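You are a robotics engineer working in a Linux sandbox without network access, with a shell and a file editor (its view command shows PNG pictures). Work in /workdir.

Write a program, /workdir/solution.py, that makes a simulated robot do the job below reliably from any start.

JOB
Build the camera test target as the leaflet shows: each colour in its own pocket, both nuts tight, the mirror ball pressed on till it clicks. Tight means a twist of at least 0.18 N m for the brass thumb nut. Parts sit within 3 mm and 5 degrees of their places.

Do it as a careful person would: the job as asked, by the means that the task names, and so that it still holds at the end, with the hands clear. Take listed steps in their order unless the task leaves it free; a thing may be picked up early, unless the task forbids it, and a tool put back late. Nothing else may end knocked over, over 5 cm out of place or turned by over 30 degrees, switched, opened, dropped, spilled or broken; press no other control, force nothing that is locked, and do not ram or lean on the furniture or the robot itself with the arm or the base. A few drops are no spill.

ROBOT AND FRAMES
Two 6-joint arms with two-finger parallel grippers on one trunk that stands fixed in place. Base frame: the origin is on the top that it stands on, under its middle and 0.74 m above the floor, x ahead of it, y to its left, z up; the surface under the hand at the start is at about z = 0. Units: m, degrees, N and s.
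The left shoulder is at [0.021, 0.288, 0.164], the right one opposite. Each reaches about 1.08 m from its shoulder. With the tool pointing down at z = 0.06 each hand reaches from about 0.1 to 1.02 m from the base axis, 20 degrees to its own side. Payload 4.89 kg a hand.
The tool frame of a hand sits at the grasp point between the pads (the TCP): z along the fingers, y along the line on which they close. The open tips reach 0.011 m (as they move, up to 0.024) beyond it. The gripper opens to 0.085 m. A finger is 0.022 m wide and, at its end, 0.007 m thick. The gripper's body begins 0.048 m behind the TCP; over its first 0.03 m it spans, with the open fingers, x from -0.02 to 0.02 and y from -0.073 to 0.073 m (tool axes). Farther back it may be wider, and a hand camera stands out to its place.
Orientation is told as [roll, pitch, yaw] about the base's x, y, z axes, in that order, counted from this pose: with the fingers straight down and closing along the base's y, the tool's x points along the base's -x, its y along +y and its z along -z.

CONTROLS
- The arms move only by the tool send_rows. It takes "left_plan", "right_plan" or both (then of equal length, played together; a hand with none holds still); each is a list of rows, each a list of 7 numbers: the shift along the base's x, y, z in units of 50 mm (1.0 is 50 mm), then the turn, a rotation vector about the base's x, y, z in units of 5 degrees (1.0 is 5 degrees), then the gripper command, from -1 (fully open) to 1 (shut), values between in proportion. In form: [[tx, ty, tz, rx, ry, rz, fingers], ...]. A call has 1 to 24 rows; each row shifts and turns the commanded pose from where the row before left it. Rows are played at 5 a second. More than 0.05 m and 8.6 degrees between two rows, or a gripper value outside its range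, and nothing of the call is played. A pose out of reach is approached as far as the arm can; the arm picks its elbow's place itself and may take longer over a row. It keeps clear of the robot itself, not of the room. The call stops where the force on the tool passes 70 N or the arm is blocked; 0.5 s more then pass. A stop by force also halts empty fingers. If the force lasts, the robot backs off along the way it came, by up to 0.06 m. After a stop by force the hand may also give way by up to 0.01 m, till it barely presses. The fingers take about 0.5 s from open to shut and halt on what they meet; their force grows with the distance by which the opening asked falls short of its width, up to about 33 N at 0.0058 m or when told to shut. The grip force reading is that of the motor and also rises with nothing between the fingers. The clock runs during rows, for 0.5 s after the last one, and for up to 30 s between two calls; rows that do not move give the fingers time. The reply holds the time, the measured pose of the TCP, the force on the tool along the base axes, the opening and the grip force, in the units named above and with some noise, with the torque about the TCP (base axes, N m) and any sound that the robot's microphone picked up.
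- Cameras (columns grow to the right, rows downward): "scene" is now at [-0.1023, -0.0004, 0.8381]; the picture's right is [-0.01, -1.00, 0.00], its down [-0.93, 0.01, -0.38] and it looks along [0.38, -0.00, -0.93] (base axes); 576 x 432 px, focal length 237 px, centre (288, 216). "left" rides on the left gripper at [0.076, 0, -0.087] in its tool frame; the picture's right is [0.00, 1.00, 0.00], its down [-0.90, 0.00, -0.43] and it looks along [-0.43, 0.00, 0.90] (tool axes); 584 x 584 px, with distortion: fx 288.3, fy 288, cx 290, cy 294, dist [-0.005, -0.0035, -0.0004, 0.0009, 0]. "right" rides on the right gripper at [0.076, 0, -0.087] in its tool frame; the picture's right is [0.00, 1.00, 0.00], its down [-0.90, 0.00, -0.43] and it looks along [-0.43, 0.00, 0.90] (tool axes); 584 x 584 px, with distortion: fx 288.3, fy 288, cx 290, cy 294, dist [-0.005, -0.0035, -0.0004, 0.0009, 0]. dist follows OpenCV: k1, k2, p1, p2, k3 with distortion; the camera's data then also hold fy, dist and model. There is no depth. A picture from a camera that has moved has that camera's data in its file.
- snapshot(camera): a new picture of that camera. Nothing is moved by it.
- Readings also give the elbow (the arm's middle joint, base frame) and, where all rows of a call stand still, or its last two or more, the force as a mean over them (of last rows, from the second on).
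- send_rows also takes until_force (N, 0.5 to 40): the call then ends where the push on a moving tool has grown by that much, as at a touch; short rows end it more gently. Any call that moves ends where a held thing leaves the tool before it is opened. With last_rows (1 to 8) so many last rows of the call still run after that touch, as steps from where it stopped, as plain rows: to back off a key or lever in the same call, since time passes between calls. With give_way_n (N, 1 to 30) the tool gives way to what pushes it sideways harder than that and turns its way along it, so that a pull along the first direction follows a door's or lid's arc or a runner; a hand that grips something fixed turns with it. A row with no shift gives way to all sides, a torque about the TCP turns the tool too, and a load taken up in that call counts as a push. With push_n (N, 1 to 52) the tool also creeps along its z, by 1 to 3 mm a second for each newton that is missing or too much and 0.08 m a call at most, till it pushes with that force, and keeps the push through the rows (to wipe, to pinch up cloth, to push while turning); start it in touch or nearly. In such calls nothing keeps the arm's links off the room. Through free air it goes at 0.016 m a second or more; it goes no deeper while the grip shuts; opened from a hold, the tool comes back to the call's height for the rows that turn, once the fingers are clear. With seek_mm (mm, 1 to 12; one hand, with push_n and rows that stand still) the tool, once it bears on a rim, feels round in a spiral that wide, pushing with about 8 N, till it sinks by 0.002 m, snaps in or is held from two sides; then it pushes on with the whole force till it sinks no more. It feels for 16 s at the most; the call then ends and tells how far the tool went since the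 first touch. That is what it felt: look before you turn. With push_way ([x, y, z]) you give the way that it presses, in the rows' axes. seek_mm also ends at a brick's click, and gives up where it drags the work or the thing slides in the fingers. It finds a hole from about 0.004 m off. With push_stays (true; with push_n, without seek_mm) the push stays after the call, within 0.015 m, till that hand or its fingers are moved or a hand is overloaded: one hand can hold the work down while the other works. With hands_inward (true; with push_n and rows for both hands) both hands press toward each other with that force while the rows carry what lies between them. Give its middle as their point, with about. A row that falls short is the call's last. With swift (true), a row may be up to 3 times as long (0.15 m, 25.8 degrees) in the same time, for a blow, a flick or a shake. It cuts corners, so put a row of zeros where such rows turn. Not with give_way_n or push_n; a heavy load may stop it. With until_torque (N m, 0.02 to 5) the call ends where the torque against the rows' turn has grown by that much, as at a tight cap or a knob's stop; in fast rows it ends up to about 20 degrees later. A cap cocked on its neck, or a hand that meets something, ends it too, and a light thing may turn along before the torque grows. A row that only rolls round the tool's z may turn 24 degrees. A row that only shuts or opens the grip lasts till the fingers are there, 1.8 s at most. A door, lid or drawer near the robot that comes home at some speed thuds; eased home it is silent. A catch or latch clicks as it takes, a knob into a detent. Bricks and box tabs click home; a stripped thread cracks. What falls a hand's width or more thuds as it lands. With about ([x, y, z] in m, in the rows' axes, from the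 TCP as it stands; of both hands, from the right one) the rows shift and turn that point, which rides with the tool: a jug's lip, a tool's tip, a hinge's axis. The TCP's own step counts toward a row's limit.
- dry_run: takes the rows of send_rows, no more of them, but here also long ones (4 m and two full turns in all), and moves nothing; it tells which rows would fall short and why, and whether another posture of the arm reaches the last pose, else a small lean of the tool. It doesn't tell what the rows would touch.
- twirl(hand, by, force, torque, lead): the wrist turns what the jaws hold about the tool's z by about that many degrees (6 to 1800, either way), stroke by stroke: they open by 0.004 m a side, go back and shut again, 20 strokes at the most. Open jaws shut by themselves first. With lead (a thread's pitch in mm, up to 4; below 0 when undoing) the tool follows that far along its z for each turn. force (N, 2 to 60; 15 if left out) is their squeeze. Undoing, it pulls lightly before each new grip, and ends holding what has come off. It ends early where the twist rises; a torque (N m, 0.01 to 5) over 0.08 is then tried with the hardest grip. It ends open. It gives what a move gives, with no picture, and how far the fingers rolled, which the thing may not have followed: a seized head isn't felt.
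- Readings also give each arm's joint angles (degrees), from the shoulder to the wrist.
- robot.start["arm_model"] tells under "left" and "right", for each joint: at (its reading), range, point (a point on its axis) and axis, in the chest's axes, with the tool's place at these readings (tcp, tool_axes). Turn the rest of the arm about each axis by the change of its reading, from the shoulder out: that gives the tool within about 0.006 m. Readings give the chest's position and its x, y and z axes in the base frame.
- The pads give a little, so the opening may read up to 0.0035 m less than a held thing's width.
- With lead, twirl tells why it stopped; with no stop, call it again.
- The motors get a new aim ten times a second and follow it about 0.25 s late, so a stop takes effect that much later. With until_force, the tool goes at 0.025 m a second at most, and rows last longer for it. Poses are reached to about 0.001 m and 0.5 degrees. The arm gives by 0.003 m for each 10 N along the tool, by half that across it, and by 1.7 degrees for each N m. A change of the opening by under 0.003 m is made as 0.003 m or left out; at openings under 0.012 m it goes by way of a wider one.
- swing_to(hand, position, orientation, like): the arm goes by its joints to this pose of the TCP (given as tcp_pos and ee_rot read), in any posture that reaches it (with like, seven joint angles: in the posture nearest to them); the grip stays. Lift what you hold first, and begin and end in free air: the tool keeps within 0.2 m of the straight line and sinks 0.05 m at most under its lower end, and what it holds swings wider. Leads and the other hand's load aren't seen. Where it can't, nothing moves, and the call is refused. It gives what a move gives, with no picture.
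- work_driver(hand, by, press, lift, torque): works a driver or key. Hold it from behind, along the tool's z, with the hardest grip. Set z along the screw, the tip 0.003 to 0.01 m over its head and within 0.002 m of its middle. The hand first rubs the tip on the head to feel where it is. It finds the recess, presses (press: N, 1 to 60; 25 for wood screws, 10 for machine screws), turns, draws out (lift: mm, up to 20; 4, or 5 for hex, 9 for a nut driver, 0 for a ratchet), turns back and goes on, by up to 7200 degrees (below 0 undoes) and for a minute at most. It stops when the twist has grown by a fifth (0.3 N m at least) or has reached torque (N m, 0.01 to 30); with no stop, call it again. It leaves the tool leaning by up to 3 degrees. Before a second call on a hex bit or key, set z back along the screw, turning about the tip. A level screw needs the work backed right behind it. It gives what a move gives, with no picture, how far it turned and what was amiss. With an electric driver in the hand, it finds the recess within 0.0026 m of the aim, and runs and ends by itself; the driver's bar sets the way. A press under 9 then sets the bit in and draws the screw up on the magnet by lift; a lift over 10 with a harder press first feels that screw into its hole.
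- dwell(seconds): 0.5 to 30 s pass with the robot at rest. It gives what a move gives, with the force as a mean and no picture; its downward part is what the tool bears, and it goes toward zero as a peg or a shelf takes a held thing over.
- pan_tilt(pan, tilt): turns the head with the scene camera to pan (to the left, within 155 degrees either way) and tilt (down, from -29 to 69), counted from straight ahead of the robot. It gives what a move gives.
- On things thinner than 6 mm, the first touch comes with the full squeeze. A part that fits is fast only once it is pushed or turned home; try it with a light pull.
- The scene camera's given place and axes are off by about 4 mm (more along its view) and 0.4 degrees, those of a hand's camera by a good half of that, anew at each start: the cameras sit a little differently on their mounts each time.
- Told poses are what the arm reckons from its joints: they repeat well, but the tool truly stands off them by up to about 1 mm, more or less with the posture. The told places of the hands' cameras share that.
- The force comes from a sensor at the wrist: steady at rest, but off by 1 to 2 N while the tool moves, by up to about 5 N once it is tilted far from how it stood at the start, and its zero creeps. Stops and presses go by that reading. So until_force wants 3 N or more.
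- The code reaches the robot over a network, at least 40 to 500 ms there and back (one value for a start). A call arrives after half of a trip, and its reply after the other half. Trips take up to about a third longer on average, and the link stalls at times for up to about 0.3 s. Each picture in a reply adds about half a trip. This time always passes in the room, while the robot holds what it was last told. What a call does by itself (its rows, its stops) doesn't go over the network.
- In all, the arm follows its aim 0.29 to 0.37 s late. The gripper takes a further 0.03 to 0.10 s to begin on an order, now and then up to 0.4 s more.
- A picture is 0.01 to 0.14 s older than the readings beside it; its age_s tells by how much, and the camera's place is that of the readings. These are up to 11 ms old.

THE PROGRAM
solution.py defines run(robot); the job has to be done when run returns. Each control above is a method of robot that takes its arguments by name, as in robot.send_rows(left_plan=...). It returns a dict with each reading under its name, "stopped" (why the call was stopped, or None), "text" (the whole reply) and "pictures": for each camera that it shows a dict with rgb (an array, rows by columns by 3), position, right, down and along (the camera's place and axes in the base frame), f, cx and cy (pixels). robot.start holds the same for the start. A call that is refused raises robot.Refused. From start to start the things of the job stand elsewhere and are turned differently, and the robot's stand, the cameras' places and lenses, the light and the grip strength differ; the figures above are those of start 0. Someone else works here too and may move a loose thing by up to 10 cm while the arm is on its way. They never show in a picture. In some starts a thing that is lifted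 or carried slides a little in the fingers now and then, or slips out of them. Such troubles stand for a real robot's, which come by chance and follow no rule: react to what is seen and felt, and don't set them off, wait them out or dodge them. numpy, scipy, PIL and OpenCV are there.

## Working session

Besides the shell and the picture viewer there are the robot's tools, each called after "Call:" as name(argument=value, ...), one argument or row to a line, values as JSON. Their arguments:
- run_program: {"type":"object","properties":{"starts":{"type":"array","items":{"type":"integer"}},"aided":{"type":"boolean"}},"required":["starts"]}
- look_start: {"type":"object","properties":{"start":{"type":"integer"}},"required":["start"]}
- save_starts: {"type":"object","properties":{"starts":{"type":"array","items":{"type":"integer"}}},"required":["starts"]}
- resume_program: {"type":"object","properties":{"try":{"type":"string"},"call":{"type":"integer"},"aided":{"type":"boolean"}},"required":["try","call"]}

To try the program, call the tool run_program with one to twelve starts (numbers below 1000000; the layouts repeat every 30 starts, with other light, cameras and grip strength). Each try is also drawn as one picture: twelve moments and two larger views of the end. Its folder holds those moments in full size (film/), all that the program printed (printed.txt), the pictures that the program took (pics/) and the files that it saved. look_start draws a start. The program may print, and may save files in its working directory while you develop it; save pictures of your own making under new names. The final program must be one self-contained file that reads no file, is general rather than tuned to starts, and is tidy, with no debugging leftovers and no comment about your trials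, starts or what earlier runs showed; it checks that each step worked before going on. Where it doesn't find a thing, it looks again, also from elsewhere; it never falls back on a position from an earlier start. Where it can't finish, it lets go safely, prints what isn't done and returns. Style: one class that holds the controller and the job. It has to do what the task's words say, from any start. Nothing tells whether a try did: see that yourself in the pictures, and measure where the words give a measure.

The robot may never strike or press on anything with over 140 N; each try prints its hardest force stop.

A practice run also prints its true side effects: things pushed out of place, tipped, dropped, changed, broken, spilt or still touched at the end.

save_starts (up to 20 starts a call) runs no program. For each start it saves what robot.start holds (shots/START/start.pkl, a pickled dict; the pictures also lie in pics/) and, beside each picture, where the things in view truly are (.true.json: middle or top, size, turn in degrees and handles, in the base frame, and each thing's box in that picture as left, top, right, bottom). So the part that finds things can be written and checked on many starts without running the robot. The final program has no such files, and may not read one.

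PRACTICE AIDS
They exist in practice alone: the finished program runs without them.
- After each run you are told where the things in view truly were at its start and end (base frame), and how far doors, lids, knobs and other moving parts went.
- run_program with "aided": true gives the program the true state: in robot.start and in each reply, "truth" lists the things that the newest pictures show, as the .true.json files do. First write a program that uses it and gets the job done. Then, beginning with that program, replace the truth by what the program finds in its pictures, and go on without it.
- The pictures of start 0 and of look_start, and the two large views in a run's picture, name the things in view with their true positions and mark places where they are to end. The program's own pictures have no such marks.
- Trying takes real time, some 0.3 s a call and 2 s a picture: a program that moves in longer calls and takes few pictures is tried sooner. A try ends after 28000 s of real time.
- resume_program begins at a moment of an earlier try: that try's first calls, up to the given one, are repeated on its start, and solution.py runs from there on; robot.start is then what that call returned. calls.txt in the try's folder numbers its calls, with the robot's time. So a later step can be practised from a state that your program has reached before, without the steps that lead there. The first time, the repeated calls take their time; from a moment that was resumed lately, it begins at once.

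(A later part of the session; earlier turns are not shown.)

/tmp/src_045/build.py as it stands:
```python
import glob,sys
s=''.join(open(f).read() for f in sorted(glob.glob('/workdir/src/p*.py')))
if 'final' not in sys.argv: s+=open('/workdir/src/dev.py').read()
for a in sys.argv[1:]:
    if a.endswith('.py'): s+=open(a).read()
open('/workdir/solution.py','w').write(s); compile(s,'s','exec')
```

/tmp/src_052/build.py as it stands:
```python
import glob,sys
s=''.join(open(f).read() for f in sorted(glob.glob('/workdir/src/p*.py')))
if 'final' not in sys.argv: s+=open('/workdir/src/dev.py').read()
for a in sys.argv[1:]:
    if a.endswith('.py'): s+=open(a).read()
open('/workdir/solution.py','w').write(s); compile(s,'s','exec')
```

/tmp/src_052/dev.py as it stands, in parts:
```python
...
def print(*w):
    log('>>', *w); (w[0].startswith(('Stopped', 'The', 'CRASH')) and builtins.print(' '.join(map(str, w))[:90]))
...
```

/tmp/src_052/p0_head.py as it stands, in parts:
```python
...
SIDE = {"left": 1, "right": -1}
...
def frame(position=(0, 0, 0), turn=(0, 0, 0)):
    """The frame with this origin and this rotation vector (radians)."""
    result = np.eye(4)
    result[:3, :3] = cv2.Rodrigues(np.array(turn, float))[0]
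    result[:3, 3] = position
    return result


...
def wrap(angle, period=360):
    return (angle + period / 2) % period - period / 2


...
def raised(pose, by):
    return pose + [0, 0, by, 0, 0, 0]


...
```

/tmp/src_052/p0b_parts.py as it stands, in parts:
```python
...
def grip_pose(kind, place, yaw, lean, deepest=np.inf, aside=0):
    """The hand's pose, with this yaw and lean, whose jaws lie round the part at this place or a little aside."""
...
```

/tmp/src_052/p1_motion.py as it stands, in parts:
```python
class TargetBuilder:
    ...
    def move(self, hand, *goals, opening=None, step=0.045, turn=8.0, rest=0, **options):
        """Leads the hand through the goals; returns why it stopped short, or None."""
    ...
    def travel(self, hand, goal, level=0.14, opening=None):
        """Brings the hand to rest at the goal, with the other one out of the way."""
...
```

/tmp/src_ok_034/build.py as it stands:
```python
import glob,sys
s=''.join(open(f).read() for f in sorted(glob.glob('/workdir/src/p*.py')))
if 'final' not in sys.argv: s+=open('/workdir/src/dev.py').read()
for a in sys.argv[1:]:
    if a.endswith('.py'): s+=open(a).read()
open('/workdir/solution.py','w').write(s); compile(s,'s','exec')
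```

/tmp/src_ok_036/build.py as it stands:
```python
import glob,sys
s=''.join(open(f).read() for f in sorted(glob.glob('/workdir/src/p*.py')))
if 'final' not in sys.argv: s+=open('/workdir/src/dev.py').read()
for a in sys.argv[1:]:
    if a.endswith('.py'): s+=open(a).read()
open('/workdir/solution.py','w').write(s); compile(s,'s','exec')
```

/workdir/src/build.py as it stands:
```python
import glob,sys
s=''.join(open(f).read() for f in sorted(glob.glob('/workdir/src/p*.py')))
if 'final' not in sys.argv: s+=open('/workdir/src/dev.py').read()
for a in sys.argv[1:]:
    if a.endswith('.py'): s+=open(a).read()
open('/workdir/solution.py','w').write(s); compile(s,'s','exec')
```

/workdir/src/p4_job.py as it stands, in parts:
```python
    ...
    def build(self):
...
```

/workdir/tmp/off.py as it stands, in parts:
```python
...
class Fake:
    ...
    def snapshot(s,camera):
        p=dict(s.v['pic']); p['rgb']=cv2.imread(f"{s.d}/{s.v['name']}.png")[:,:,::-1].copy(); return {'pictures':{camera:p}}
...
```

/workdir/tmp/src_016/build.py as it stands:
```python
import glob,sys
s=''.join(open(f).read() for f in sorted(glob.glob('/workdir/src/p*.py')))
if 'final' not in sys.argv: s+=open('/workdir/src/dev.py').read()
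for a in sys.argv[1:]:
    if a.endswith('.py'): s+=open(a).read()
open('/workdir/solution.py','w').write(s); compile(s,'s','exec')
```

```bash
cd /workdir; tail -n 5 runs/025_start3/calls.txt | cut -c1-200; wc -l runs/025_start3/calls.txt; tail -n 45 runs/025_start3/solution.py; head -c 1500 runs/025_start3/log.txt
```

```text
804 1136.2 s send_rows
805 1137.5 s send_rows
806 1138.8 s send_rows
807 1140.1 s send_rows
808 1140.4 s snapshot
808 runs/025_start3/calls.txt
        a = s.held.place; v0 = SimpleNamespace(**vars(v)); v0.free = v.free.copy()
        try: super().follow_held(v)
        finally: s.note('  held', rel(a, s.held.place), 'r%.2f' % s.rating([v0], s.held.kind, v.tool @ s.held.place), xyz(v.tool @ s.held.place), s.truth(s.held.name)); s.hv = v; s.b0 = s.base
    def line_up(s, h, n):
        g = super().line_up(h, n); s.note('  base', rel(s.b0, s.base), '%.2f %.2f' % s.agreement(s.hv, 'base', s.base), 'goal', g[3:]); s.goal = g; return g
    def above_seat(s, h, n):
        z = super().above_seat(h, n)
        if getattr(s, 'zn', 0) != s.robot.n: s.note('  above %.1f' % (z * 1e3), 'err', (s.measured(h) - s.goal) * [1e3, 1e3, 1e3, 1, 1, 1], 'F', s.reading[h + '_contact_force']); s.zn = s.robot.n
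        return z
    def locate(s, *a, **k):
        s.lastfit = super().locate(*a, **k); s.lastkind = a[1]; return s.lastfit
    def sits(s, n, v):
        r = super().sits(n, v); p = s.lastfit
        s.note('  sits', n, r, rel(s.base @ frame(SEATS[n]), p), 'r%.2f' % s.rating(v, s.lastkind, p), s.truth(n))
        return r
def run(robot):
    j = Dev(Tap(robot))
    try: j.build()
    except Exception: log(traceback.format_exc()); print('CRASH')
    pickle.dump(Dev.V, open('views.pkl', 'wb'))

def run(robot):
    import base64, zlib
    j = Dev.__new__(Dev); j.robot = Tap(robot); j.robot.n = 554
    j.clicked = False; j.spoilt = []
    vars(j).update(pickle.loads(zlib.decompress(base64.b64decode("eJzdmGlUU9cWx0HCJGBBBnECtCjok0FUKoJsahDQIEYEQZTSBBISSAgmQWRQwYoFCagQHJFCqbYO4ACWBDCHQVOcUJEIgoBiRWUwDggOBN69aPt86736slb99O6H5K6b/znnd/bed+99kkTIGW+oMnptFloLNHjRHCaLLwwWCtQoTLYQf0Zg0eh8ocAkKoYdHWcbEsrh0mzZMSw+k8LlUuKEAt0QLi2UE8Xjc2NC+cJsoUB9VCkUaEaFvZdkC0kqKUKiKlX4vdBXaE1SJWmkCBnaAvUwflw0DR8yhr5QmJb6/lc1gaqL0MfHZ/kIdo1+kFT4Qmoa0d7Kqkl8x6UB5q/UeSjoKkXflddOd71QDe/5Hd1UEo2KPe+Xo6tkkVlKTwESYsME6lxmOIMvZGgxdHAKht7HDOP/fWWGyX9dd8PwTKPp91pgrTfLtVivCWGLxBsVN8H7dc78ud6Hb8DXjRFocqJpUcyo8I+M6AkFDO5piwu5f1B5QrFoVU+KmShGoM7mxETxPxL/JzGBRNihJHOStXbkli8bveF4zsySpM5e1LqsfdAzvRXVOVw4YxtVAlElvt3DI3IgW6+Rq+aS4Tu7yFbyFmOk4j6lp9NxEgztFdVXi9wAIsIrPLBxX8/z35fc2Qt+P5woag75Fal88noGn7b9+504YJwrrqTv2pq3CLpvmZzcfb8XtfSpcZx2taKh7/tbm5JLYOmpHwUjGOfu/T/kvVhKhCshnMSlbxyQSrkoQ+OZB0oRrMvec9cNztaEZSzExtmsWXQBmwdyDY6cr56gHGeMYCwW1VgU85mcqM/mgcXLt569i5F3mqh1z7oXjdQnmEtNK6MhIHxRxcN33iCw0B2J64gGwx12Nk8xnfnUA0+/tJgJah3E2ANpC9EJynPLy5XRaGKJVEru+RL1OSbF4jqzzOJSN2oofA4PeGCcgb8+I/Vj80rk5yTsMnd0eyDBorAjAvo65n2zR0BGb3eMFOWUu8PBjCl7cE/A0m61x5enIssiRAxocYfcCTb2iR0R6L5rV4vFGjNwDb9Qgs9n8Lt02LU6QClO3AMUFpPKpfBpYcJd/8o6H/h3Y5mJ9udvY3l4wgmziIrBFNp0JpfHH73fLdBlU3iRIZyoECqFRxP6CNRjGUw+7ZMuVfuQBub/L4fqDt2ZTXTMtSE2062InzYuPmcoNmJjoRWxKnAacVLmROL7bRJGwf5eYBnr6q8Z6HmK7tT5dHnH3YBxz6qCG8hNkoD0jWoPLBvg21Av/Dki5hqM6q7xNr++NOeWxMeiyLy2Nw9NchrgusS2So5dMHj6Wu+S5Gz00Aju2Cr7f/x42lVFuVdbI5pFCaXx3psWt/rf3NTBzXVlsqJ05H6mq+qLETnqMwhQ1etOQJSsBDXxFRmc1Sn1X4BHX5I1abggHVmLPJ2GOJFoH2z3fPLmBtT+FPQ4oDgC1k9dsfyWaSJan7gorRbT3xs+OqDbn6Hc26ITzqXRoiyoLE7oX+9nG0ZbNIUe3N0kh97+c5wZJDHKcncMsTVYgsT7XLSpZbdB+/F9IxeSGI6uyaq+i+m0C/RkEQlsWNy+f/rsimZEvNG966LPLDBw/KKxoo6NDsGhiS8w2ra3B0THmmnK0WpzaWFKsHYYiisJd+Xge/FkaO5gGbrHGEkax3GGucQDvw9Y3IQUg4mEmMEyQBSFzatW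Obwmd1kZGkTD0tKBrQfCGpG04dKik6eXoYi5BdLGExy0J15cLMdYvVNjg/ZOYirHqhtHY7E4sUrgSlJfFls2yIEhXb7NUKcCZbuyJy98Q0HvbI3Wkqtk0GjLXqGhUwFmB2xLZmE6mZ+vRnufKzIMzZQmmdSjqc4ZXRpeVDBYwx6eMd0OHDapi95iuKvSNI7n0ZXEHYsFQpwSsHrJewd9Mdu+feqs8GgrQ0bIj9RhRUaVnfx1CXk3odgyehqjrQxk+mqpPphup+8cxZK3FDBceCHDx+UOevT26utDscugaYG58chRKlo5+aunbzBY0pXxmlVMJeNAZzTJKUHrVOjB+/WFHPz6u/zSJxYhXXtvSS1EoltaJ6rFlxqh+WGg7+7JReAhpR7/BdOFeWf1P6HzQD/LyYd4uhF9derIuusjDCgiWObNmMFHHlHt7XiFO3Z738OeMXQlTUtlxSgDa99AqrpCQlAfHxI+p0YO0Sang1ae/A6kus1Z3ybcgEfPGGpbauQozs7v3H0vBMNjW38ububD7DGcgw1nrqLgmtqW5zUcOMsdzim5uh0FRvQbbsdgAytZQX4ukcrBYumaxfokZsymx/5D2LTn6sZVlz9Yiyx2KR4kBZNRn9ejdzbG9XBqenJ24YO1sFHnMEWB6Q7XpMxrTxyUzG+u0DSuqwPtaZmZR4LJYBbJy5wje+UauVinH+/LXvfOVSOkcZWsnuoMDvv/LRl/VNj/ajdVGKvDi52jbUnvNvOLEi1VcJF1n7ccdkcW/pHmtSH1ULxkfYBdoCpyis+ZhOuC+A5Iy8MHXdONOJ99UAYbS7eeeaBwB9tW65YFHj7QZ116EndAYxJoN3THKhnUH3Ukn4K1PtkuwyEy9RsKnjEHJY/El9Yqepzgds6rom0R9WAaGxqfbDTomuRo6DvaazHK39UELwf5oQ10he1NqA7OG1zW64RsmJdmng5ejmZEL7DGdW6DbVTVAf7nCGocswMVD+HT9k2WDvba6aP2uqnZ2c6maHz+NYcXWvWQUzY5fra9Plh0ZA3jOonzkdnjfAhANzbduuFSHdCfeyVGOJtCbjDybvAhoIGSFQpcJ8ovU09d6fz5EgUOO9XL4bUVVrdm6P4mWegmQscQmVBvuQptX3Pc2jbvBuzcm+sxxk0EI5rTYqdhOmny0gkylXDkQDV4Uml0HSmKNrxCLH/o3NKyI96EDmcuJ+YMYLD5i60Se9qULBhKdQ44bb715l2PsY5A9EbEu7ZcjDpjfwyalb8eLYzT07ly9jZkVoZw9LHOYb/aJK2HmK6P/JIcyAiFNtNVx/VEzWit1o4Vu48GgnR2moFueRj6pevFE5w2a/3qOpW7jM/WOeCshmOzMrm35XBI610LqUqM6s1rMg3ueaBUh9Rd1WY3Ib+m0Dm8Sgyai2wPMzGdw9dblnUbM+DoK93rS0MbETXdY2XD9EXQyLu45XEaAznuPsfCWVf//vrMi3wlU7BynQOOe6qvaclQoxzYZQqHn+zL0Q2NuLg9d+koP+9n1xPnZZAxeF3zsH052FzduIkgk8Mm93ivVuo8RJ7vtmrWxHrku96fs1pBB09Fwaxv1nW6Fu99eH4Qw22/XrNzX1v45+sccNjgvhyeQ7Mc9CSepgNzxYhgc35JbSkdVdi9XNl0+CYkmPhnMhzEkFU+3ITrzl3uNh4YEwbhvJoEnusdVJhLEazOD4P9L58K586kIyeD9lPPMdiYKbKMkAQlT4dKdQ447Y7f5u4feS6Hkc7CYc/7RSiDa9YSEM5ELIXqdll1I1R595KqOovAuP4i8S2mc/y27Ze0QTbsLOEy/U40IlPxKlJybjgE9QkPa9I5iO2c3PkIo1V5IyXU9ykXCdjhiUujcIUMDewwiJ0WsdtspQoaUSvey8S6MPsuCHdgKoFmLIcbif8x88chk8CgscKw0+JYLH2HsGgbaSy8lMbY/hO+S7SX"))))
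    j.reading = j.robot.dwell(seconds=0.5)
    try:
        name, hand = 'first nut', 'left'
        j.seated |= set(STUDS); j.nut_levels[name] = .038
        def tr():
            j.look(hand); T = j.robot.last['truth']
            n = min([t for t in T if 'nut' in t['name']], key=lambda t: np.linalg.norm(t['centre'][:2] - j.aim[hand][:2]))
            return n['foot_top_z'][0], n['yaw'], [t['yaw'] for t in T if 'base' in t['name']]
        span = j.over_nut(hand, name); log(span, tr())
        j.spin(hand, name, *span); log('spun', tr())
        for k in range(9):
            j.regrip_nut(hand, name, span[0], 0); rest = j.reading[hand + '_torque'][2]; tw = []; a = (.038 - j.nut_levels[name]) * 360e3
            while j.aim[hand][5] > span[1]:
                j.turn_nut(hand, name, 15 if not tw or tw[-1] < .06 else 7, rest=1); tw.append(round(j.reading[hand + '_torque'][2] - rest, 2))
            log('%d' % a, tw, tr())
            if min(tw[-3:]) > .4: break

    except Exception: log(traceback.format_exc()); print('CRASH')
    pickle.dump(Dev.V, open('views.pkl', 'wb'))
(np.float64(85.0), np.float64(-80.0)) (0.038, -5.0, [-166.0])
spun (0.033, -118.0, [-165.0])
1908 [0.03, 0.03, 0.05, 0.02, 0.05, 0.03, 0.03, 0.05, 0.05, 0.03, 0.02, 0.0] (0.032, 62.0, [-165.0])
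2088 [0.01, 0.03, 0.07, 0.13, 0.2, 0.25, 0.45, 0.37, 0.22, 0.12, 0.11, 0.01, 0.36, 0.26, 0.23, 0.1, 0.03, 0.41] (0.032, -7.0, [-165.0])
2253 [0.03, 0.41, 0.29, 0.22, 0.14, 0.01, 0.49, 0.34, 0.25, 0.2, 0.06, -0.04, 0.37, 0.28, 0.18, 0.11, -0.01, 0.4] (0.033, -7.0, [-166.0])
2419 [-0.02, 0.41, 0.31, 0.22, 0.12, 0.03, 0.51, 0.31, 0.26, 0.17, 0.05, 0.28, 0.33, 0.28, 0.19, 0.08, 0.01, 0.43] (0.032, -8.0, [-166.0])
2585 [0.03, 0.42, 0.31, 0.21, 0.17, 0.05, 0.46, 0.37, 0.26, 0.19, 0.09, -0.04, 0.37, 0.31, 0.23, 0.12, 0.06, -0.03, 0.38] (0.032, -10.0, [-168.0])
2757 [0.08, -0.04, 0.35, 0.27, 0.2, 0.06, 0.01, 0.35, 0.28, 0.19, 0.14, -0.02, 0.43, 0.3, 0.24, 0.15, 0.09, 0.06, 0.49, 0.43] (0.032, -9.0, [-167.0])
2929 [0.05, 0.44, 0.36, 0.27, 0.13, 0.09, -0.05, 0.34, 0.27, 0.17, 0.1, -0.04, 0.34, 0.31, 0.2, 0.11, -0.02, 0.37] (0.032, -8.0, [-166.0])
3095 [-0.02, 0.42, 0.34, 0.21, 0.18, 0.08, -0.01, 0.42, 0.29, 0.23, 0.09, -0.01, 0.44, 0.28, 0.25, 0.13, 0.04, 0.42] (0.032, -7.0, [-165.0])
3261 [0.04, 0.42, 0.37, 0.23, 0.19, 0.06, -0.06, 0.39, 0.27, 0.24, 0.12, 0.0, 0.41, 0.33, 0.23, 0.15, 0.09, 0.2, 0.43] (0.032, -7.0, [-165.0])
```

```bash
cd /workdir
cat > solution.py <<'E'
import numpy as np
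def run(robot):
    h = "left"
    r = robot.dwell(seconds=0.5); p = np.array(r["left_tcp_pos"]); print(p, r["left_ee_rot"], r["left_finger_gap"])
    def nut():
        T = robot.snapshot(camera=h)["truth"]
        n = min([t for t in T if "nut" in t["name"]], key=lambda t: np.linalg.norm(np.subtract(t["centre"][:2], p[:2])))
        b = [t["yaw"] for t in T if "base" in t["name"]]
        return n, (n["yaw"] - (b[0] if b else 0))
    n, before = nut(); print(n)
    g = 1 - 2 * 0.034 / 0.085
    robot.send_rows(left_plan=[[0, 0, 0, 0, 0, 0, g]] * 3)
    zero = robot.dwell(seconds=0.5)["left_torque"][2]
    robot.send_rows(left_plan=[[0, 0, 0, 0, 0, 0, 1]] * 4)
    for way, steps in ((1, 30), (-1, 36), (1, 20)):
        out = []
        for k in range(steps):
            r = robot.send_rows(left_plan=[[0, 0, 0, 0, 0, way * 0.6, 1], [0, 0, 0, 0, 0, 0, 1], [0, 0, 0, 0, 0, 0, 1]])
            out.append("%.2f/%d" % (r["left_torque"][2] - zero, (nut()[1] - before + 180) % 360 - 180))
        print("way", way, " ".join(out))
E
```

```text
(no output)
```

Call:
resume_program(
  try="025_start3",
  call=808,
  aided=true,
)

```text
start 3: the program ran to its end; ended at 1320 s after 177 calls; force stops 0; side effects: tg nut1 is still touched; picture: runs/069_start3/film.png
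truly, at the start (base frame, m): target base middle [0.284, -0.03, 0.02], turned -165.0 degrees; red block middle [0.268, -0.318, 0.013], turned -85.0 degrees; green block middle [0.354, -0.386, 0.013], turned -85.0 degrees; blue block middle [0.26, -0.242, 0.013], turned -85.0 degrees; white block middle [0.324, -0.323, 0.013], turned -177.0 degrees; grey block middle [0.275, -0.394, 0.013], turned -85.0 degrees; yellow block middle [0.34, -0.235, 0.013], turned -85.0 degrees; window mask middle [0.341, 0.265, 0.025], turned -89.0 degrees; brass thumb nut middle [0.237, 0.338, 0.012], turned -89.0 degrees; mirror ball middle [0.236, 0.193, 0.035], turned -89.0 degrees; target leaflet middle [0.591, 0.037, 0.133], turned -89.0 degrees; yellow t-shirt middle [0.568, -0.42, 0.036], its own corners (two of the hem, then the upper outer ends) [[0.489, -0.425, 0.005], [0.561, -0.417, 0.005], [0.617, -0.519, 0.005], [0.513, -0.344, 0.005]], the middle of its top edge [0.652, -0.443, 0.009], 20% lying open; blue washing tub middle [0.565, -0.43, 0.043], turned -90.0 degrees; block tray middle [0.307, -0.314, 0.006], turned -85.0 degrees; mask tray middle [0.303, 0.264, 0.008], turned -89.0 degrees; folded blue t-shirt middle [0.585, 0.436, 0.031], turned -89.0 degrees
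truly, at the end (base frame, m): target base middle [0.286, -0.026, 0.02], turned -166.0 degrees; red block middle [0.268, -0.318, 0.013], turned -85.0 degrees; green block middle [0.354, -0.386, 0.013], turned -85.0 degrees; blue block middle [0.258, -0.223, 0.013], turned -83.0 degrees; white block middle [0.324, -0.323, 0.013], turned -177.0 degrees; grey block middle [0.275, -0.394, 0.013], turned -85.0 degrees; yellow block middle [0.34, -0.235, 0.013], turned -85.0 degrees; window mask middle [0.341, 0.266, 0.025], turned -89.0 degrees; brass thumb nut middle [0.381, 0.023, 0.04], turned 28.0 degrees; mirror ball middle [0.235, 0.193, 0.035], turned -86.0 degrees; target leaflet middle [0.591, 0.037, 0.133], turned -89.0 degrees; mask tray middle [0.303, 0.264, 0.008], turned -89.0 degrees; block tray middle [0.307, -0.314, 0.006], turned -85.0 degrees; yellow t-shirt middle [0.568, -0.42, 0.036], its own corners (two of the hem, then the upper outer ends) [[0.489, -0.425, 0.005], [0.561, -0.417, 0.005], [0.617, -0.519, 0.005], [0.513, -0.344, 0.005]], the middle of its top edge [0.652, -0.443, 0.009], 20% lying open; blue washing tub middle [0.565, -0.43, 0.043], turned -90.0 degrees
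[0.3803 0.0213 0.0585] [0.2, 0.0, -80.0] 0.0249
{'name': 'brass thumb nut', 'centre': [0.38, 0.025, 0.04], 'size': [0.026, 0.026, 0.016], 'yaw': -7.0, 'tilt': 0, 'foot_top_z': [0.032, 0.048]}
way 1 0.08/0 -0.20/0 -0.25/2 -0.25/5 -0.18/9 -0.15/11 -0.14/14 -0.14/17 -0.09/20 -0.07/23 -0.07/26 -0.05/30 -0.05/33 -0.05/35 -0.01/39 -0.07/42 -0.02/45 -0.05/48 0.00/51 -0.04/54 -0.04/56 -0.04/60 -0.04/62 -0.04/66 -0.04/68 -0.05/71 -0.03/74 -0.06/78 -0.05/81 -0.04/84
way -1 0.00/82 0.00/79 0.01/75 -0.01/72 -0.01/69 0.00/66 0.03/63 0.00/60 0.01/58 0.00/55 0.01/52 0.01/49 0.00/46 0.02/43 0.01/39 0.01/37 0.02/33 -0.01/30 0.01/27 0.04/25 0.07/22 0.09/19 0.09/16 0.17/13 0.18/10 0.22/7 0.20/5 0.23/1 0.45/1 0.43/1 0.36/1 0.27/1 0.29/1 0.27/1 0.23/1 0.17/1
way 1 -0.14/1 -0.12/1 -0.14/1 -0.04/1 0.00/0 0.02/0 -0.05/0 -0.24/1 -0.23/3 -0.19/6 -0.18/9 -0.19/12 -0.14/15 -0.11/18 -0.10/21 -0.09/24 -0.05/27 -0.02/30 -0.02/33 -0.02/36
```

```bash
cd /workdir
cat > tmp/x_kit.py <<'E'


class Kit:
    def __init__(s, robot):
        s.robot = robot
        start = dict(robot.dwell(seconds=0.5))
        start["pictures"] = {h: robot.snapshot(camera=h)["pictures"][h] for h in SIDE}
        robot.start = start
        s.j = j = TargetBuilder(robot); s.h = j.working = "left"; j.rear = 0.45
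        j.travel(s.h, np.array([0.33, 0.03, 0.32, 0, 0, 0]), opening=0.05)
        T = s.truth(); n = sorted([t for t in T if "nut" in t["name"]], key=lambda t: -t["centre"][1])
        s.c = {"A": np.array(n[0]["centre"]), "B": np.array(n[1]["centre"])}
        s.baseyaw = [t["yaw"] for t in T if "base" in t["name"]][0]
        s.yaw = {"A": n[0]["yaw"] - s.baseyaw, "B": n[1]["yaw"] - s.baseyaw}; s.total = {"A": 0, "B": 0}; s.at = None
    def truth(s): return s.robot.snapshot(camera=s.h)["truth"]
    def see(s, k):
        T = s.truth(); t = min([t for t in T if "nut" in t["name"]], key=lambda o: np.linalg.norm(np.subtract(o["centre"], s.c[k])))
        s.baseyaw = ([b["yaw"] for b in T if "base" in b["name"]] + [s.baseyaw])[0]
        y = t["yaw"] - s.baseyaw; s.total[k] -= wrap(y - s.yaw[k]); s.yaw[k] = y; s.c[k] = np.array(t["centre"]); s.foot = t["foot_top_z"][0]
        s.mask = [(m["foot_top_z"], m["tilt"]) for m in T if m["name"] == "window mask"]
        return s.total[k]
    def grip(s, k, yaw, opening=0):
        j, h = s.j, s.h
        j.move(h, opening=0.036)
        if s.at != k:
            if s.at: j.move(h, raised(j.aim[h], 0.04))
            j.travel(h, raised(grip_pose("nut", frame((*s.c[k][:2], 0.032)), yaw, 0), 0.035), level=0.12, opening=0.036)
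            s.at = k
        s.see(k)
        j.move(h, grip_pose("nut", frame((*s.c[k][:2], 0.0318 - s.total[k] / 360e3)), yaw, 0), turn=22); j.move(h, rest=2)
        s.zero = j.reading[h + "_torque"][2]; j.move(h, opening=opening)
    def spin(s, k, by):
        """clockwise positive"""
        goal = s.total[k] + by
        while abs(goal - s.total[k]) > 6:
            d = np.clip(goal - s.total[k], -120, 120)
            s.grip(k, 50 if d > 0 else -70, 0)
            s.j.move(s.h, s.j.aim[s.h] - [0, 0, d / 360e3, 0, 0, d], turn=15); t0 = s.total[k]
            if abs(s.see(k) - t0) < 3: break
        print("spun", k, "to", s.total[k], "foot", s.foot, "mask", s.mask)
    def trace(s, k, way, n, step=4, stuck=12):
        s.grip(k, 50 if way > 0 else -70); out = []; angles = []
        for _ in range(n):
            if not -85 < s.j.aim[s.h][5] < 65: s.grip(k, 50 if way > 0 else -70); out.append("|")
            s.j.move(s.h, s.j.aim[s.h] - [0, 0, way * step / 360e3, 0, 0, way * step], rest=1)
            tw = s.j.reading[s.h + "_torque"][2] - s.zero; angles.append(s.see(k))
            out.append("%d/%d" % (100 * tw, angles[-1]))
            if len(angles) > stuck and abs(angles[-1] - angles[-1 - stuck]) <= 1: break
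        print(k, "cw" if way > 0 else "undo", " ".join(out), "mask", s.mask, "grip", s.j.reading[s.h + "_gripper_force"])
    def done(s):
        s.j.move(s.h, opening=0.036); s.j.move(s.h, raised(s.j.aim[s.h], 0.04))
E
cat > tmp/x_e.py <<'E'


def run(robot):
    k = Kit(robot)
    k.trace("A", 1, 40); k.trace("B", 1, 40)
    k.trace("A", -1, 25); k.spin("A", -900)
    k.trace("B", -1, 10); k.trace("B", 1, 90)
    k.trace("B", -1, 20)
    k.done()
E
cat tmp/x_kit.py tmp/x_e.py > tmp/x_both.py; python3 src/build.py final tmp/x_both.py; tail -n 12 solution.py
```

```text
        print(k, "cw" if way > 0 else "undo", " ".join(out), "mask", s.mask, "grip", s.j.reading[s.h + "_gripper_force"])
    def done(s):
        s.j.move(s.h, opening=0.036); s.j.move(s.h, raised(s.j.aim[s.h], 0.04))


def run(robot):
    k = Kit(robot)
    k.trace("A", 1, 40); k.trace("B", 1, 40)
    k.trace("A", -1, 25); k.spin("A", -900)
    k.trace("B", -1, 10); k.trace("B", 1, 90)
    k.trace("B", -1, 20)
    k.done()
```

Call:
resume_program(
  try="053_start211",
  call=589,
  aided=true,
)

```text
start 211: the program ran to its end; ended at 1161 s after 366 calls; force stops 0; side effects: none; picture: runs/070_start211/film.png
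truly, at the start (base frame, m): target base middle [0.251, -0.023, 0.02], turned -98.0 degrees; red block middle [0.289, -0.332, 0.013], turned 104.0 degrees; green block middle [0.35, -0.384, 0.013], turned -86.0 degrees; blue block middle [0.258, -0.238, 0.013], turned -86.0 degrees; white block middle [0.344, -0.308, 0.013], turned -86.0 degrees; grey block middle [0.27, -0.39, 0.013], turned -86.0 degrees; yellow block middle [0.338, -0.232, 0.013], turned -86.0 degrees; window mask middle [0.353, 0.305, 0.025], turned -94.0 degrees; brass thumb nut middle [0.228, 0.333, 0.012], turned -83.0 degrees; brass thumb nut middle [0.237, 0.263, 0.012], turned -83.0 degrees; mirror ball middle [0.243, 0.188, 0.035], turned -83.0 degrees; yellow t-shirt middle [0.568, -0.42, 0.036], its own corners (two of the hem, then the upper outer ends) [[0.489, -0.425, 0.005], [0.561, -0.417, 0.005], [0.617, -0.519, 0.005], [0.513, -0.344, 0.005]], the middle of its top edge [0.652, -0.443, 0.009], 20% lying open; blue washing tub middle [0.565, -0.43, 0.043], turned -90.0 degrees; target leaflet middle [0.568, -0.023, 0.133], turned -98.0 degrees; block tray middle [0.304, -0.311, 0.006], turned -86.0 degrees; mask tray middle [0.301, 0.266, 0.008], turned -83.0 degrees
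truly, at the end (base frame, m): target base middle [0.249, -0.023, 0.02], turned -97.0 degrees; red block middle [0.259, 0.032, 0.019], turned 83.0 degrees; green block middle [0.252, -0.024, 0.019], turned -97.0 degrees; blue block middle [0.246, -0.079, 0.019], turned -97.0 degrees; white block middle [0.204, 0.039, 0.019], turned -97.0 degrees; grey block middle [0.197, -0.017, 0.019], turned -97.0 degrees; yellow block middle [0.19, -0.072, 0.019], turned -97.0 degrees; window mask middle [0.224, -0.021, 0.038], turned -97.0 degrees; brass thumb nut middle [0.237, 0.083, 0.042], turned 7.0 degrees; brass thumb nut middle [0.213, -0.124, 0.04], turned -57.0 degrees; mirror ball middle [0.314, -0.031, 0.059], turned -97.0 degrees; block tray middle [0.304, -0.311, 0.006], turned -86.0 degrees; target leaflet middle [0.568, -0.023, 0.133], turned -98.0 degrees; mask tray middle [0.301, 0.266, 0.008], turned -83.0 degrees; yellow t-shirt middle [0.568, -0.42, 0.036], its own corners (two of the hem, then the upper outer ends) [[0.489, -0.425, 0.005], [0.561, -0.417, 0.005], [0.617, -0.519, 0.005], [0.513, -0.344, 0.005]], the middle of its top edge [0.652, -0.443, 0.009], 20% lying open; blue washing tub middle [0.565, -0.43, 0.043], turned -90.0 degrees
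A cw 30/0 27/0 16/0 8/0 1/0 -12/0 19/0 34/0 49/3 44/3 51/4 46/4 32/4 -8/4 19/4 6/4 1/4 -6/4 -5/4 22/4 40/5 13/6 38/6 43/6 34/7 15/7 0/7 1/7 -7/7 -13/7 12/6 44/7 49/7 49/8 | 49/8 37/8 27/9 27/9 18/9 12/9 mask [([0.028, 0.048], 0)] grip 43.5
B cw 26/0 13/0 5/0 2/0 -8/0 35/0 72/0 56/0 49/0 44/0 38/0 26/0 16/0 mask [([0.028, 0.048], 0)] grip 43.5
A undo -54/8 -32/8 -32/7 -17/7 -11/6 -16/6 6/6 5/6 24/6 -17/6 -50/6 -59/2 -34/-2 -44/-6 -44/-10 -32/-14 -38/-18 -37/-22 -34/-26 -34/-30 -24/-34 -12/-38 -27/-42 -17/-46 -18/-51 mask [([0.028, 0.048], 0)] grip 43.7
spun A to -952.0 foot 0.034 mask [([0.028, 0.049], 0)]
B undo 11/0 -4/-3 -3/-6 -3/-10 -3/-14 -3/-18 -4/-22 -1/-26 -3/-30 -6/-34 mask [([0.028, 0.048], 0)] grip 43.5
B cw 3/-31 -2/-26 1/-22 1/-18 3/-14 3/-10 3/-6 1/-2 49/-1 41/-1 34/-1 26/-1 17/-1 9/-1 1/-1 3/-4 27/-1 71/-1 56/-1 53/-1 mask [([0.028, 0.049], 0)] grip 43.7
B undo 10/-1 -3/-3 -1/-7 -3/-11 -3/-15 -4/-19 1/-23 -4/-27 1/-31 -3/-35 -3/-39 -3/-43 -3/-46 -3/-50 -4/-54 -2/-58 -2/-62 -3/-66 -1/-70 -3/-74 mask [([0.028, 0.048], 0)] grip 44.0
```

```bash
cd /workdir
cat > tmp/x_e.py <<'E'


def run(robot):
    k = Kit(robot)
    k.spin("A", -1000)
    for back in (400, 1100, 1900):
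        k.spin("B", -back); k.spin("B", -k.total["B"] - 40); k.trace("B", 1, 100, step=6, stuck=5)
    k.spin("A", -k.total["A"] - 60); k.trace("A", 1, 70, step=5)
    k.done()
E
cat tmp/x_kit.py tmp/x_e.py > tmp/x_both.py; python3 src/build.py final tmp/x_both.py
```

```text
(no output)
```

Call:
resume_program(
  try="053_start211",
  call=589,
  aided=true,
)

```text
start 211: the program ran to its end; ended at 1812 s after 902 calls; force stops 0; side effects: none; picture: runs/071_start211/film.png
truly, at the start (base frame, m): target base middle [0.251, -0.023, 0.02], turned -98.0 degrees; red block middle [0.289, -0.332, 0.013], turned 104.0 degrees; green block middle [0.35, -0.384, 0.013], turned -86.0 degrees; blue block middle [0.258, -0.238, 0.013], turned -86.0 degrees; white block middle [0.344, -0.308, 0.013], turned -86.0 degrees; grey block middle [0.27, -0.39, 0.013], turned -86.0 degrees; yellow block middle [0.338, -0.232, 0.013], turned -86.0 degrees; window mask middle [0.353, 0.305, 0.025], turned -94.0 degrees; brass thumb nut middle [0.228, 0.333, 0.012], turned -83.0 degrees; brass thumb nut middle [0.237, 0.263, 0.012], turned -83.0 degrees; mirror ball middle [0.243, 0.188, 0.035], turned -83.0 degrees; yellow t-shirt middle [0.568, -0.42, 0.036], its own corners (two of the hem, then the upper outer ends) [[0.489, -0.425, 0.005], [0.561, -0.417, 0.005], [0.617, -0.519, 0.005], [0.513, -0.344, 0.005]], the middle of its top edge [0.652, -0.443, 0.009], 20% lying open; blue washing tub middle [0.565, -0.43, 0.043], turned -90.0 degrees; target leaflet middle [0.568, -0.023, 0.133], turned -98.0 degrees; block tray middle [0.304, -0.311, 0.006], turned -86.0 degrees; mask tray middle [0.301, 0.266, 0.008], turned -83.0 degrees
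truly, at the end (base frame, m): target base middle [0.248, -0.025, 0.02], turned -96.0 degrees; red block middle [0.258, 0.031, 0.019], turned 84.0 degrees; green block middle [0.252, -0.024, 0.019], turned -96.0 degrees; blue block middle [0.247, -0.08, 0.019], turned -96.0 degrees; white block middle [0.202, 0.037, 0.019], turned -96.0 degrees; grey block middle [0.196, -0.019, 0.019], turned -96.0 degrees; yellow block middle [0.192, -0.074, 0.019], turned -96.0 degrees; window mask middle [0.225, -0.023, 0.038], turned -96.0 degrees; brass thumb nut middle [0.235, 0.081, 0.04], turned -81.0 degrees; brass thumb nut middle [0.214, -0.126, 0.039], turned 15.0 degrees; mirror ball middle [0.314, -0.031, 0.059], turned -96.0 degrees; mask tray middle [0.301, 0.266, 0.008], turned -83.0 degrees; target leaflet middle [0.568, -0.023, 0.133], turned -98.0 degrees; block tray middle [0.304, -0.311, 0.006], turned -86.0 degrees; yellow t-shirt middle [0.568, -0.42, 0.036], its own corners (two of the hem, then the upper outer ends) [[0.489, -0.425, 0.005], [0.561, -0.417, 0.005], [0.617, -0.519, 0.005], [0.513, -0.344, 0.005]], the middle of its top edge [0.652, -0.443, 0.009], 20% lying open; blue washing tub middle [0.565, -0.43, 0.043], turned -90.0 degrees
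spun A to -1000.0 foot 0.034 mask [([0.028, 0.049], 0)]
spun B to -399.0 foot 0.033 mask [([0.028, 0.048], 0)]
spun B to -38.0 foot 0.032 mask [([0.028, 0.048], 0)]
B cw 5/-32 5/-26 4/-20 5/-14 6/-8 6/-2 4/4 5/10 5/16 5/22 4/28 5/34 5/40 6/46 5/52 5/59 6/65 3/84 1/90 4/96 3/102 3/108 3/114 | 3/120 5/125 5/131 6/137 6/143 7/149 7/155 8/161 9/167 10/173 1/179 8/185 11/191 17/197 22/202 25/207 32/213 39/218 48/223 50/228 44/230 37/230 31/231 | 20/231 17/231 2/231 mask [([0.027, 0.05], 1)] grip 43.9
spun B to -870.0 foot 0.034 mask [([0.028, 0.048], 0)]
spun B to -40.0 foot 0.032 mask [([0.028, 0.048], 0)]
B cw 3/-35 3/-29 3/-22 -1/-16 3/-10 3/-5 3/2 1/8 1/14 1/20 4/26 1/32 1/38 1/44 5/50 3/56 3/62 3/68 1/74 4/80 4/86 3/92 4/98 | 2/104 2/110 3/116 2/122 2/128 3/134 3/140 3/146 3/152 5/158 5/164 6/170 6/176 6/182 6/189 16/194 17/200 28/206 36/212 31/217 27/218 21/219 13/219 | 7/219 -9/219 31/219 mask [([0.027, 0.05], 1)] grip 44.4
spun B to -1682.0 foot 0.037 mask [([0.028, 0.048], 0)]
spun B to -42.0 foot 0.032 mask [([0.028, 0.048], 0)]
B cw 3/-36 1/-30 4/-24 3/-18 4/-12 1/-6 3/0 3/6 3/12 1/18 4/24 3/30 3/37 3/42 3/48 1/54 1/61 3/67 1/72 4/78 4/85 3/90 3/96 | 2/102 0/108 2/114 3/120 0/126 3/132 3/138 3/144 3/150 5/156 6/162 6/168 6/174 6/180 11/186 11/192 12/198 22/204 26/210 36/215 10/215 16/216 3/216 | -4/216 11/216 mask [([0.027, 0.05], 1)] grip 43.8
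spun A to -144.0 foot 0.032 mask [([0.027, 0.048], 0)]
A cw 13/-144 1/-144 -11/-144 43/-144 55/-144 53/-144 44/-144 28/-144 26/-144 12/-144 -4/-144 -4/-144 45/-144 mask [([0.027, 0.048], 0)] grip 44.0
```

```bash
cd /workdir
python3 - <<'E'
for d in ("053_start211","053_start209"):
    L=[l.split() for l in open(f"runs/{d}/calls.txt") if l[0].isdigit()]
    out=[];prev=0;run=[]
    for n,t,_,name in (l[:4] for l in L):
        t=float(t)
        out.append((int(n),name,t-prev)); prev=t
    s=""
    for n,name,dt in out[-260:]:
        s+= (f"\n[{n}]P " if name=="snapshot" else "d " if name=="dry_run" else f"{dt:.1f} " if name=="send_rows" else name+" ")
    print(d,s,"\n")
E
```

```text
053_start211 2.4 1.1 2.4 1.6 2.4 1.2 2.4 1.6 2.4 1.2 3.0 1.6 2.4 1.2 2.4 1.6 2.4 1.1 2.4 1.6 1.1 d d d 3.0 
[355]P d 2.8 
[358]P 1.1 1.8 1.3 1.1 1.4 d d 3.8 
[367]P 1.5 1.2 1.6 2.6 1.0 1.2 1.0 1.6 1.1 d 4.2 
[379]P d 3.0 
[382]P d 2.4 
[385]P d d 4.2 2.0 1.0 1.4 2.4 1.6 2.4 1.2 3.0 1.1 2.4 1.2 2.4 1.6 2.5 1.2 2.6 1.6 2.4 1.2 2.5 1.6 2.3 1.2 2.4 1.7 2.3 1.3 2.4 1.6 2.4 1.2 2.3 1.6 2.5 1.1 3.0 1.6 2.4 1.2 2.4 1.2 2.5 1.2 2.9 1.2 2.4 1.6 1.9 1.6 1.0 d 2.6 
[441]P d d 4.4 1.9 1.0 1.2 1.4 1.4 1.4 1.3 1.4 1.4 1.4 1.4 1.4 1.4 1.4 1.6 2.4 1.1 1.4 1.2 1.2 1.2 1.2 1.2 1.2 1.6 1.0 d 2.6 
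[473]P d d 3.6 2.0 1.0 1.2 1.3 1.4 1.4 1.4 1.2 1.2 1.2 1.2 1.2 1.1 1.2 1.2 1.2 1.2 1.6 1.0 d 2.9 
[498]P d d 5.4 2.0 1.0 1.2 1.4 1.6 1.0 d 2.3 
[510]P d d 2.8 2.0 1.0 1.2 1.4 1.1 1.2 1.2 1.2 1.3 1.2 1.2 1.2 1.2 1.7 1.0 d 2.8 
[531]P d d 4.0 2.0 1.0 1.2 1.4 1.2 1.2 1.0 d 2.5 
[544]P d d 2.7 2.1 0.9 1.2 1.4 1.2 1.2 1.0 d d d 3.6 
[559]P d 5.6 2.6 
[563]P d 4.3 
[566]P 1.3 2.3 1.8 1.2 1.2 d d 3.0 
[575]P 2.0 1.2 2.0 1.4 1.1 1.2 d 3.0 
[584]P d 3.0 
[587]P d 5.2  

053_start209 1.2 2.4 1.5 2.4 1.6 2.3 1.4 2.5 1.6 2.4 1.4 2.5 1.6 2.4 1.4 2.1 1.6 1.1 d 2.8 
[569]P d d 4.3 2.0 1.0 1.2 1.4 1.4 1.3 1.5 1.4 1.4 1.2 1.2 1.2 1.4 1.4 1.4 1.4 1.1 2.4 1.2 1.4 1.4 1.3 1.4 1.4 1.5 1.3 1.4 1.4 1.4 1.4 1.2 1.0 d 2.7 
[607]P d d 5.6 1.2 1.9 1.0 1.2 1.4 1.5 1.5 1.4 1.4 1.4 1.4 1.4 1.4 1.2 1.2 1.1 1.3 1.1 2.5 1.1 1.5 1.4 1.2 1.7 1.0 d 2.8 
[638]P d d 2.9 2.0 1.0 1.2 1.4 1.2 1.2 1.2 1.3 1.0 d 2.4 
[653]P d d 2.9 2.0 1.0 1.2 1.4 2.0 1.2 1.2 1.3 2.1 1.0 d 2.4 
[669]P d d 3.2 2.0 1.0 1.2 1.4 1.2 1.2 1.2 1.2 1.2 1.2 1.2 1.2 1.2 1.2 1.2 1.1 1.6 1.2 d 2.8 
[693]P d d 4.5 2.0 1.0 1.2 1.3 1.2 1.2 1.2 1.2 1.2 1.4 1.1 1.2 2.2 1.2 1.3 1.2 1.2 2.0 1.2 1.2 1.2 1.2 1.2 1.2 2.8 1.0 d 2.8 
[725]P d d 5.6 1.2 2.0 0.9 1.2 1.4 1.4 1.2 1.2 1.1 1.2 1.3 1.2 1.2 1.1 1.2 1.3 1.1 1.2 1.2 2.1 1.3 2.0 1.2 1.2 1.2 1.2 1.1 2.1 1.0 d d d 3.6 
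[762]P d 4.4 
[765]P d 5.6 2.6 
[769]P 1.2 2.4 1.8 1.2 1.2 d d 3.1 
[778]P 1.9 1.2 1.5 0.9 d d 2.0 
[786]P 1.9 1.2 1.6 1.0 d d 2.0 
[794]P 1.9 1.2 2.0 1.5 1.6 1.1 d 3.1 
[803]P d 3.0 
[806]P d 5.2  
```

```bash
cd /workdir; cat > tmp/x_e.py <<'E'


def run(robot):
    k = Kit(robot)
    to = lambda n, a: k.spin(n, a - k.total[n])
    to("A", -900)
    for depth in (-300, -120, 0):
        print("--- A at", depth)
        to("B", -600); to("A", depth); to("B", -130); k.trace("B", 1, 90, step=5, stuck=11)
        k.trace("A", -1, 6, step=5); to("A", -1500)
        k.trace("B", -1, 9, step=5); k.trace("B", 1, 22, step=5, stuck=9)
    k.done()
E
cat tmp/x_kit.py tmp/x_e.py > tmp/x_both.py; python3 src/build.py final tmp/x_both.py
```

```text
(no output)
```

Call:
resume_program(
  try="053_start211",
  call=589,
  aided=true,
)

```text
start 211: the program crashed; ended at 1954 s after 1081 calls; force stops 0; side effects: none; picture: runs/072_start211/film.png
truly, at the start (base frame, m): target base middle [0.251, -0.023, 0.02], turned -98.0 degrees; red block middle [0.289, -0.332, 0.013], turned 104.0 degrees; green block middle [0.35, -0.384, 0.013], turned -86.0 degrees; blue block middle [0.258, -0.238, 0.013], turned -86.0 degrees; white block middle [0.344, -0.308, 0.013], turned -86.0 degrees; grey block middle [0.27, -0.39, 0.013], turned -86.0 degrees; yellow block middle [0.338, -0.232, 0.013], turned -86.0 degrees; window mask middle [0.353, 0.305, 0.025], turned -94.0 degrees; brass thumb nut middle [0.228, 0.333, 0.012], turned -83.0 degrees; brass thumb nut middle [0.237, 0.263, 0.012], turned -83.0 degrees; mirror ball middle [0.243, 0.188, 0.035], turned -83.0 degrees; yellow t-shirt middle [0.568, -0.42, 0.036], its own corners (two of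 the hem, then the upper outer ends) [[0.489, -0.425, 0.005], [0.561, -0.417, 0.005], [0.617, -0.519, 0.005], [0.513, -0.344, 0.005]], the middle of its top edge [0.652, -0.443, 0.009], 20% lying open; blue washing tub middle [0.565, -0.43, 0.043], turned -90.0 degrees; target leaflet middle [0.568, -0.023, 0.133], turned -98.0 degrees; block tray middle [0.304, -0.311, 0.006], turned -86.0 degrees; mask tray middle [0.301, 0.266, 0.008], turned -83.0 degrees
truly, at the end (base frame, m): target base middle [0.245, -0.023, 0.02], turned -96.0 degrees; red block middle [0.255, 0.032, 0.019], turned 84.0 degrees; green block middle [0.248, -0.023, 0.019], turned -96.0 degrees; blue block middle [0.243, -0.079, 0.019], turned -96.0 degrees; grey block middle [0.193, -0.017, 0.019], turned -96.0 degrees; yellow block middle [0.187, -0.073, 0.019], turned -96.0 degrees; window mask middle [0.221, -0.022, 0.039], turned -96.0 degrees; brass thumb nut middle [0.232, 0.083, 0.044], turned -166.0 degrees; brass thumb nut middle [0.209, -0.124, 0.039], turned 73.0 degrees; mirror ball middle [0.31, -0.031, 0.059], turned -97.0 degrees; block tray middle [0.304, -0.311, 0.006], turned -86.0 degrees; target leaflet middle [0.568, -0.023, 0.133], turned -98.0 degrees; mask tray middle [0.301, 0.266, 0.008], turned -83.0 degrees; yellow t-shirt middle [0.568, -0.42, 0.036], its own corners (two of the hem, then the upper outer ends) [[0.489, -0.425, 0.005], [0.561, -0.417, 0.005], [0.617, -0.519, 0.005], [0.513, -0.344, 0.005]], the middle of its top edge [0.652, -0.443, 0.009], 20% lying open; blue washing tub middle [0.565, -0.43, 0.043], turned -90.0 degrees
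2.0 foot 0.032 mask [([0.028, 0.048], 0)]
B cw 1/-127 4/-122 4/-117 4/-112 3/-107 3/-102 3/-97 3/-92 4/-87 5/-82 3/-77 3/-71 4/-67 6/-61 4/-57 7/-51 6/-46 6/-41 6/-36 8/-31 5/-26 8/-21 8/-16 7/-11 6/-6 9/-1 13/4 4/9 | 7/14 10/19 8/24 10/29 13/34 12/39 13/44 17/49 16/54 16/59 13/64 20/69 20/74 31/79 20/83 23/88 28/93 27/98 36/101 24/102 19/102 9/102 11/102 1/102 -2/102 44/104 33/108 55/112 | 46/113 51/118 55/122 57/125 46/126 45/126 36/126 27/126 15/126 7/126 -6/126 24/126 46/127 45/127 49/128 33/128 22/128 21/128 8/128 -5/128 -5/128 47/129 53/129 54/129 37/130 13/130 18/130 13/130 | 11/130 0/130 -11/130 27/130 60/130 mask [([0.028, 0.048], 0)] grip 43.9
A undo -12/-126 -22/-130 -20/-135 -7/-140 -7/-145 -5/-151 mask [([0.028, 0.048], 0)] grip 43.8
spun A to -1499.0 foot 0.036 mask [([0.027, 0.051], 1)]
B undo -1/128 -4/122 -2/118 -2/113 -2/108 -1/103 -3/98 -3/94 -3/96 mask [([0.027, 0.05], 1)] grip 43.9
B cw 3/101 3/106 3/111 3/116 3/121 2/126 0/132 3/136 0/141 3/146 3/151 3/156 38/157 26/157 19/157 6/157 0/155 36/157 69/157 57/157 50/157 mask [([0.027, 0.051], 1)] grip 43.8
--- A at 0
Traceback (most recent call last):
  File "solution.py", line 1603, in run
    to("B", -600); to("A", depth); to("B", -130); k.trace("B", 1, 90, step=5, stuck=11)
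    ~~^^^^^^^^^^^
  File "solution.py", line 1599, in <lambda>
    to = lambda n, a: k.spin(n, a - k.total[n])
                      ~~~~~~^^^^^^^^^^^^^^^^^^^
  File "solution.py", line 1580, in spin
    s.grip(k, 50 if d > 0 else -70, 0)
    ~~~~~~^^^^^^^^^^^^^^^^^^^^^^^^^^^^
  File "solution.py", line 1573, in grip
    j.move(h, grip_pose("nut", frame((*s.c[k][:2], 0.0318 - s.total[k] / 360e3)), yaw, 0), turn=22); j.move(h, rest=2)
    ~~~~~~^^^^^^^^^^^^^^^^^^^^^^^^^^^^^^^^^^^^^^^^^^^^^^^^^^^^^^^^^^^^^^^^^^^^^^^^^^^^^^^^^^^^^^^^^
  File "solution.py", line 417, in move
    self.reading = self.robot.send_rows(**{hand + "_plan": self.rows(hand, part)}, **options)
                   ~~~~~~~~~~~~~~~~~~~~^^^^^^^^^^^^^^^^^^^^^^^^^^^^^^^^^^^^^^^^^^^^^^^^^^^^^^
Refused: row 1 steps farther than a row can; nothing moved
```

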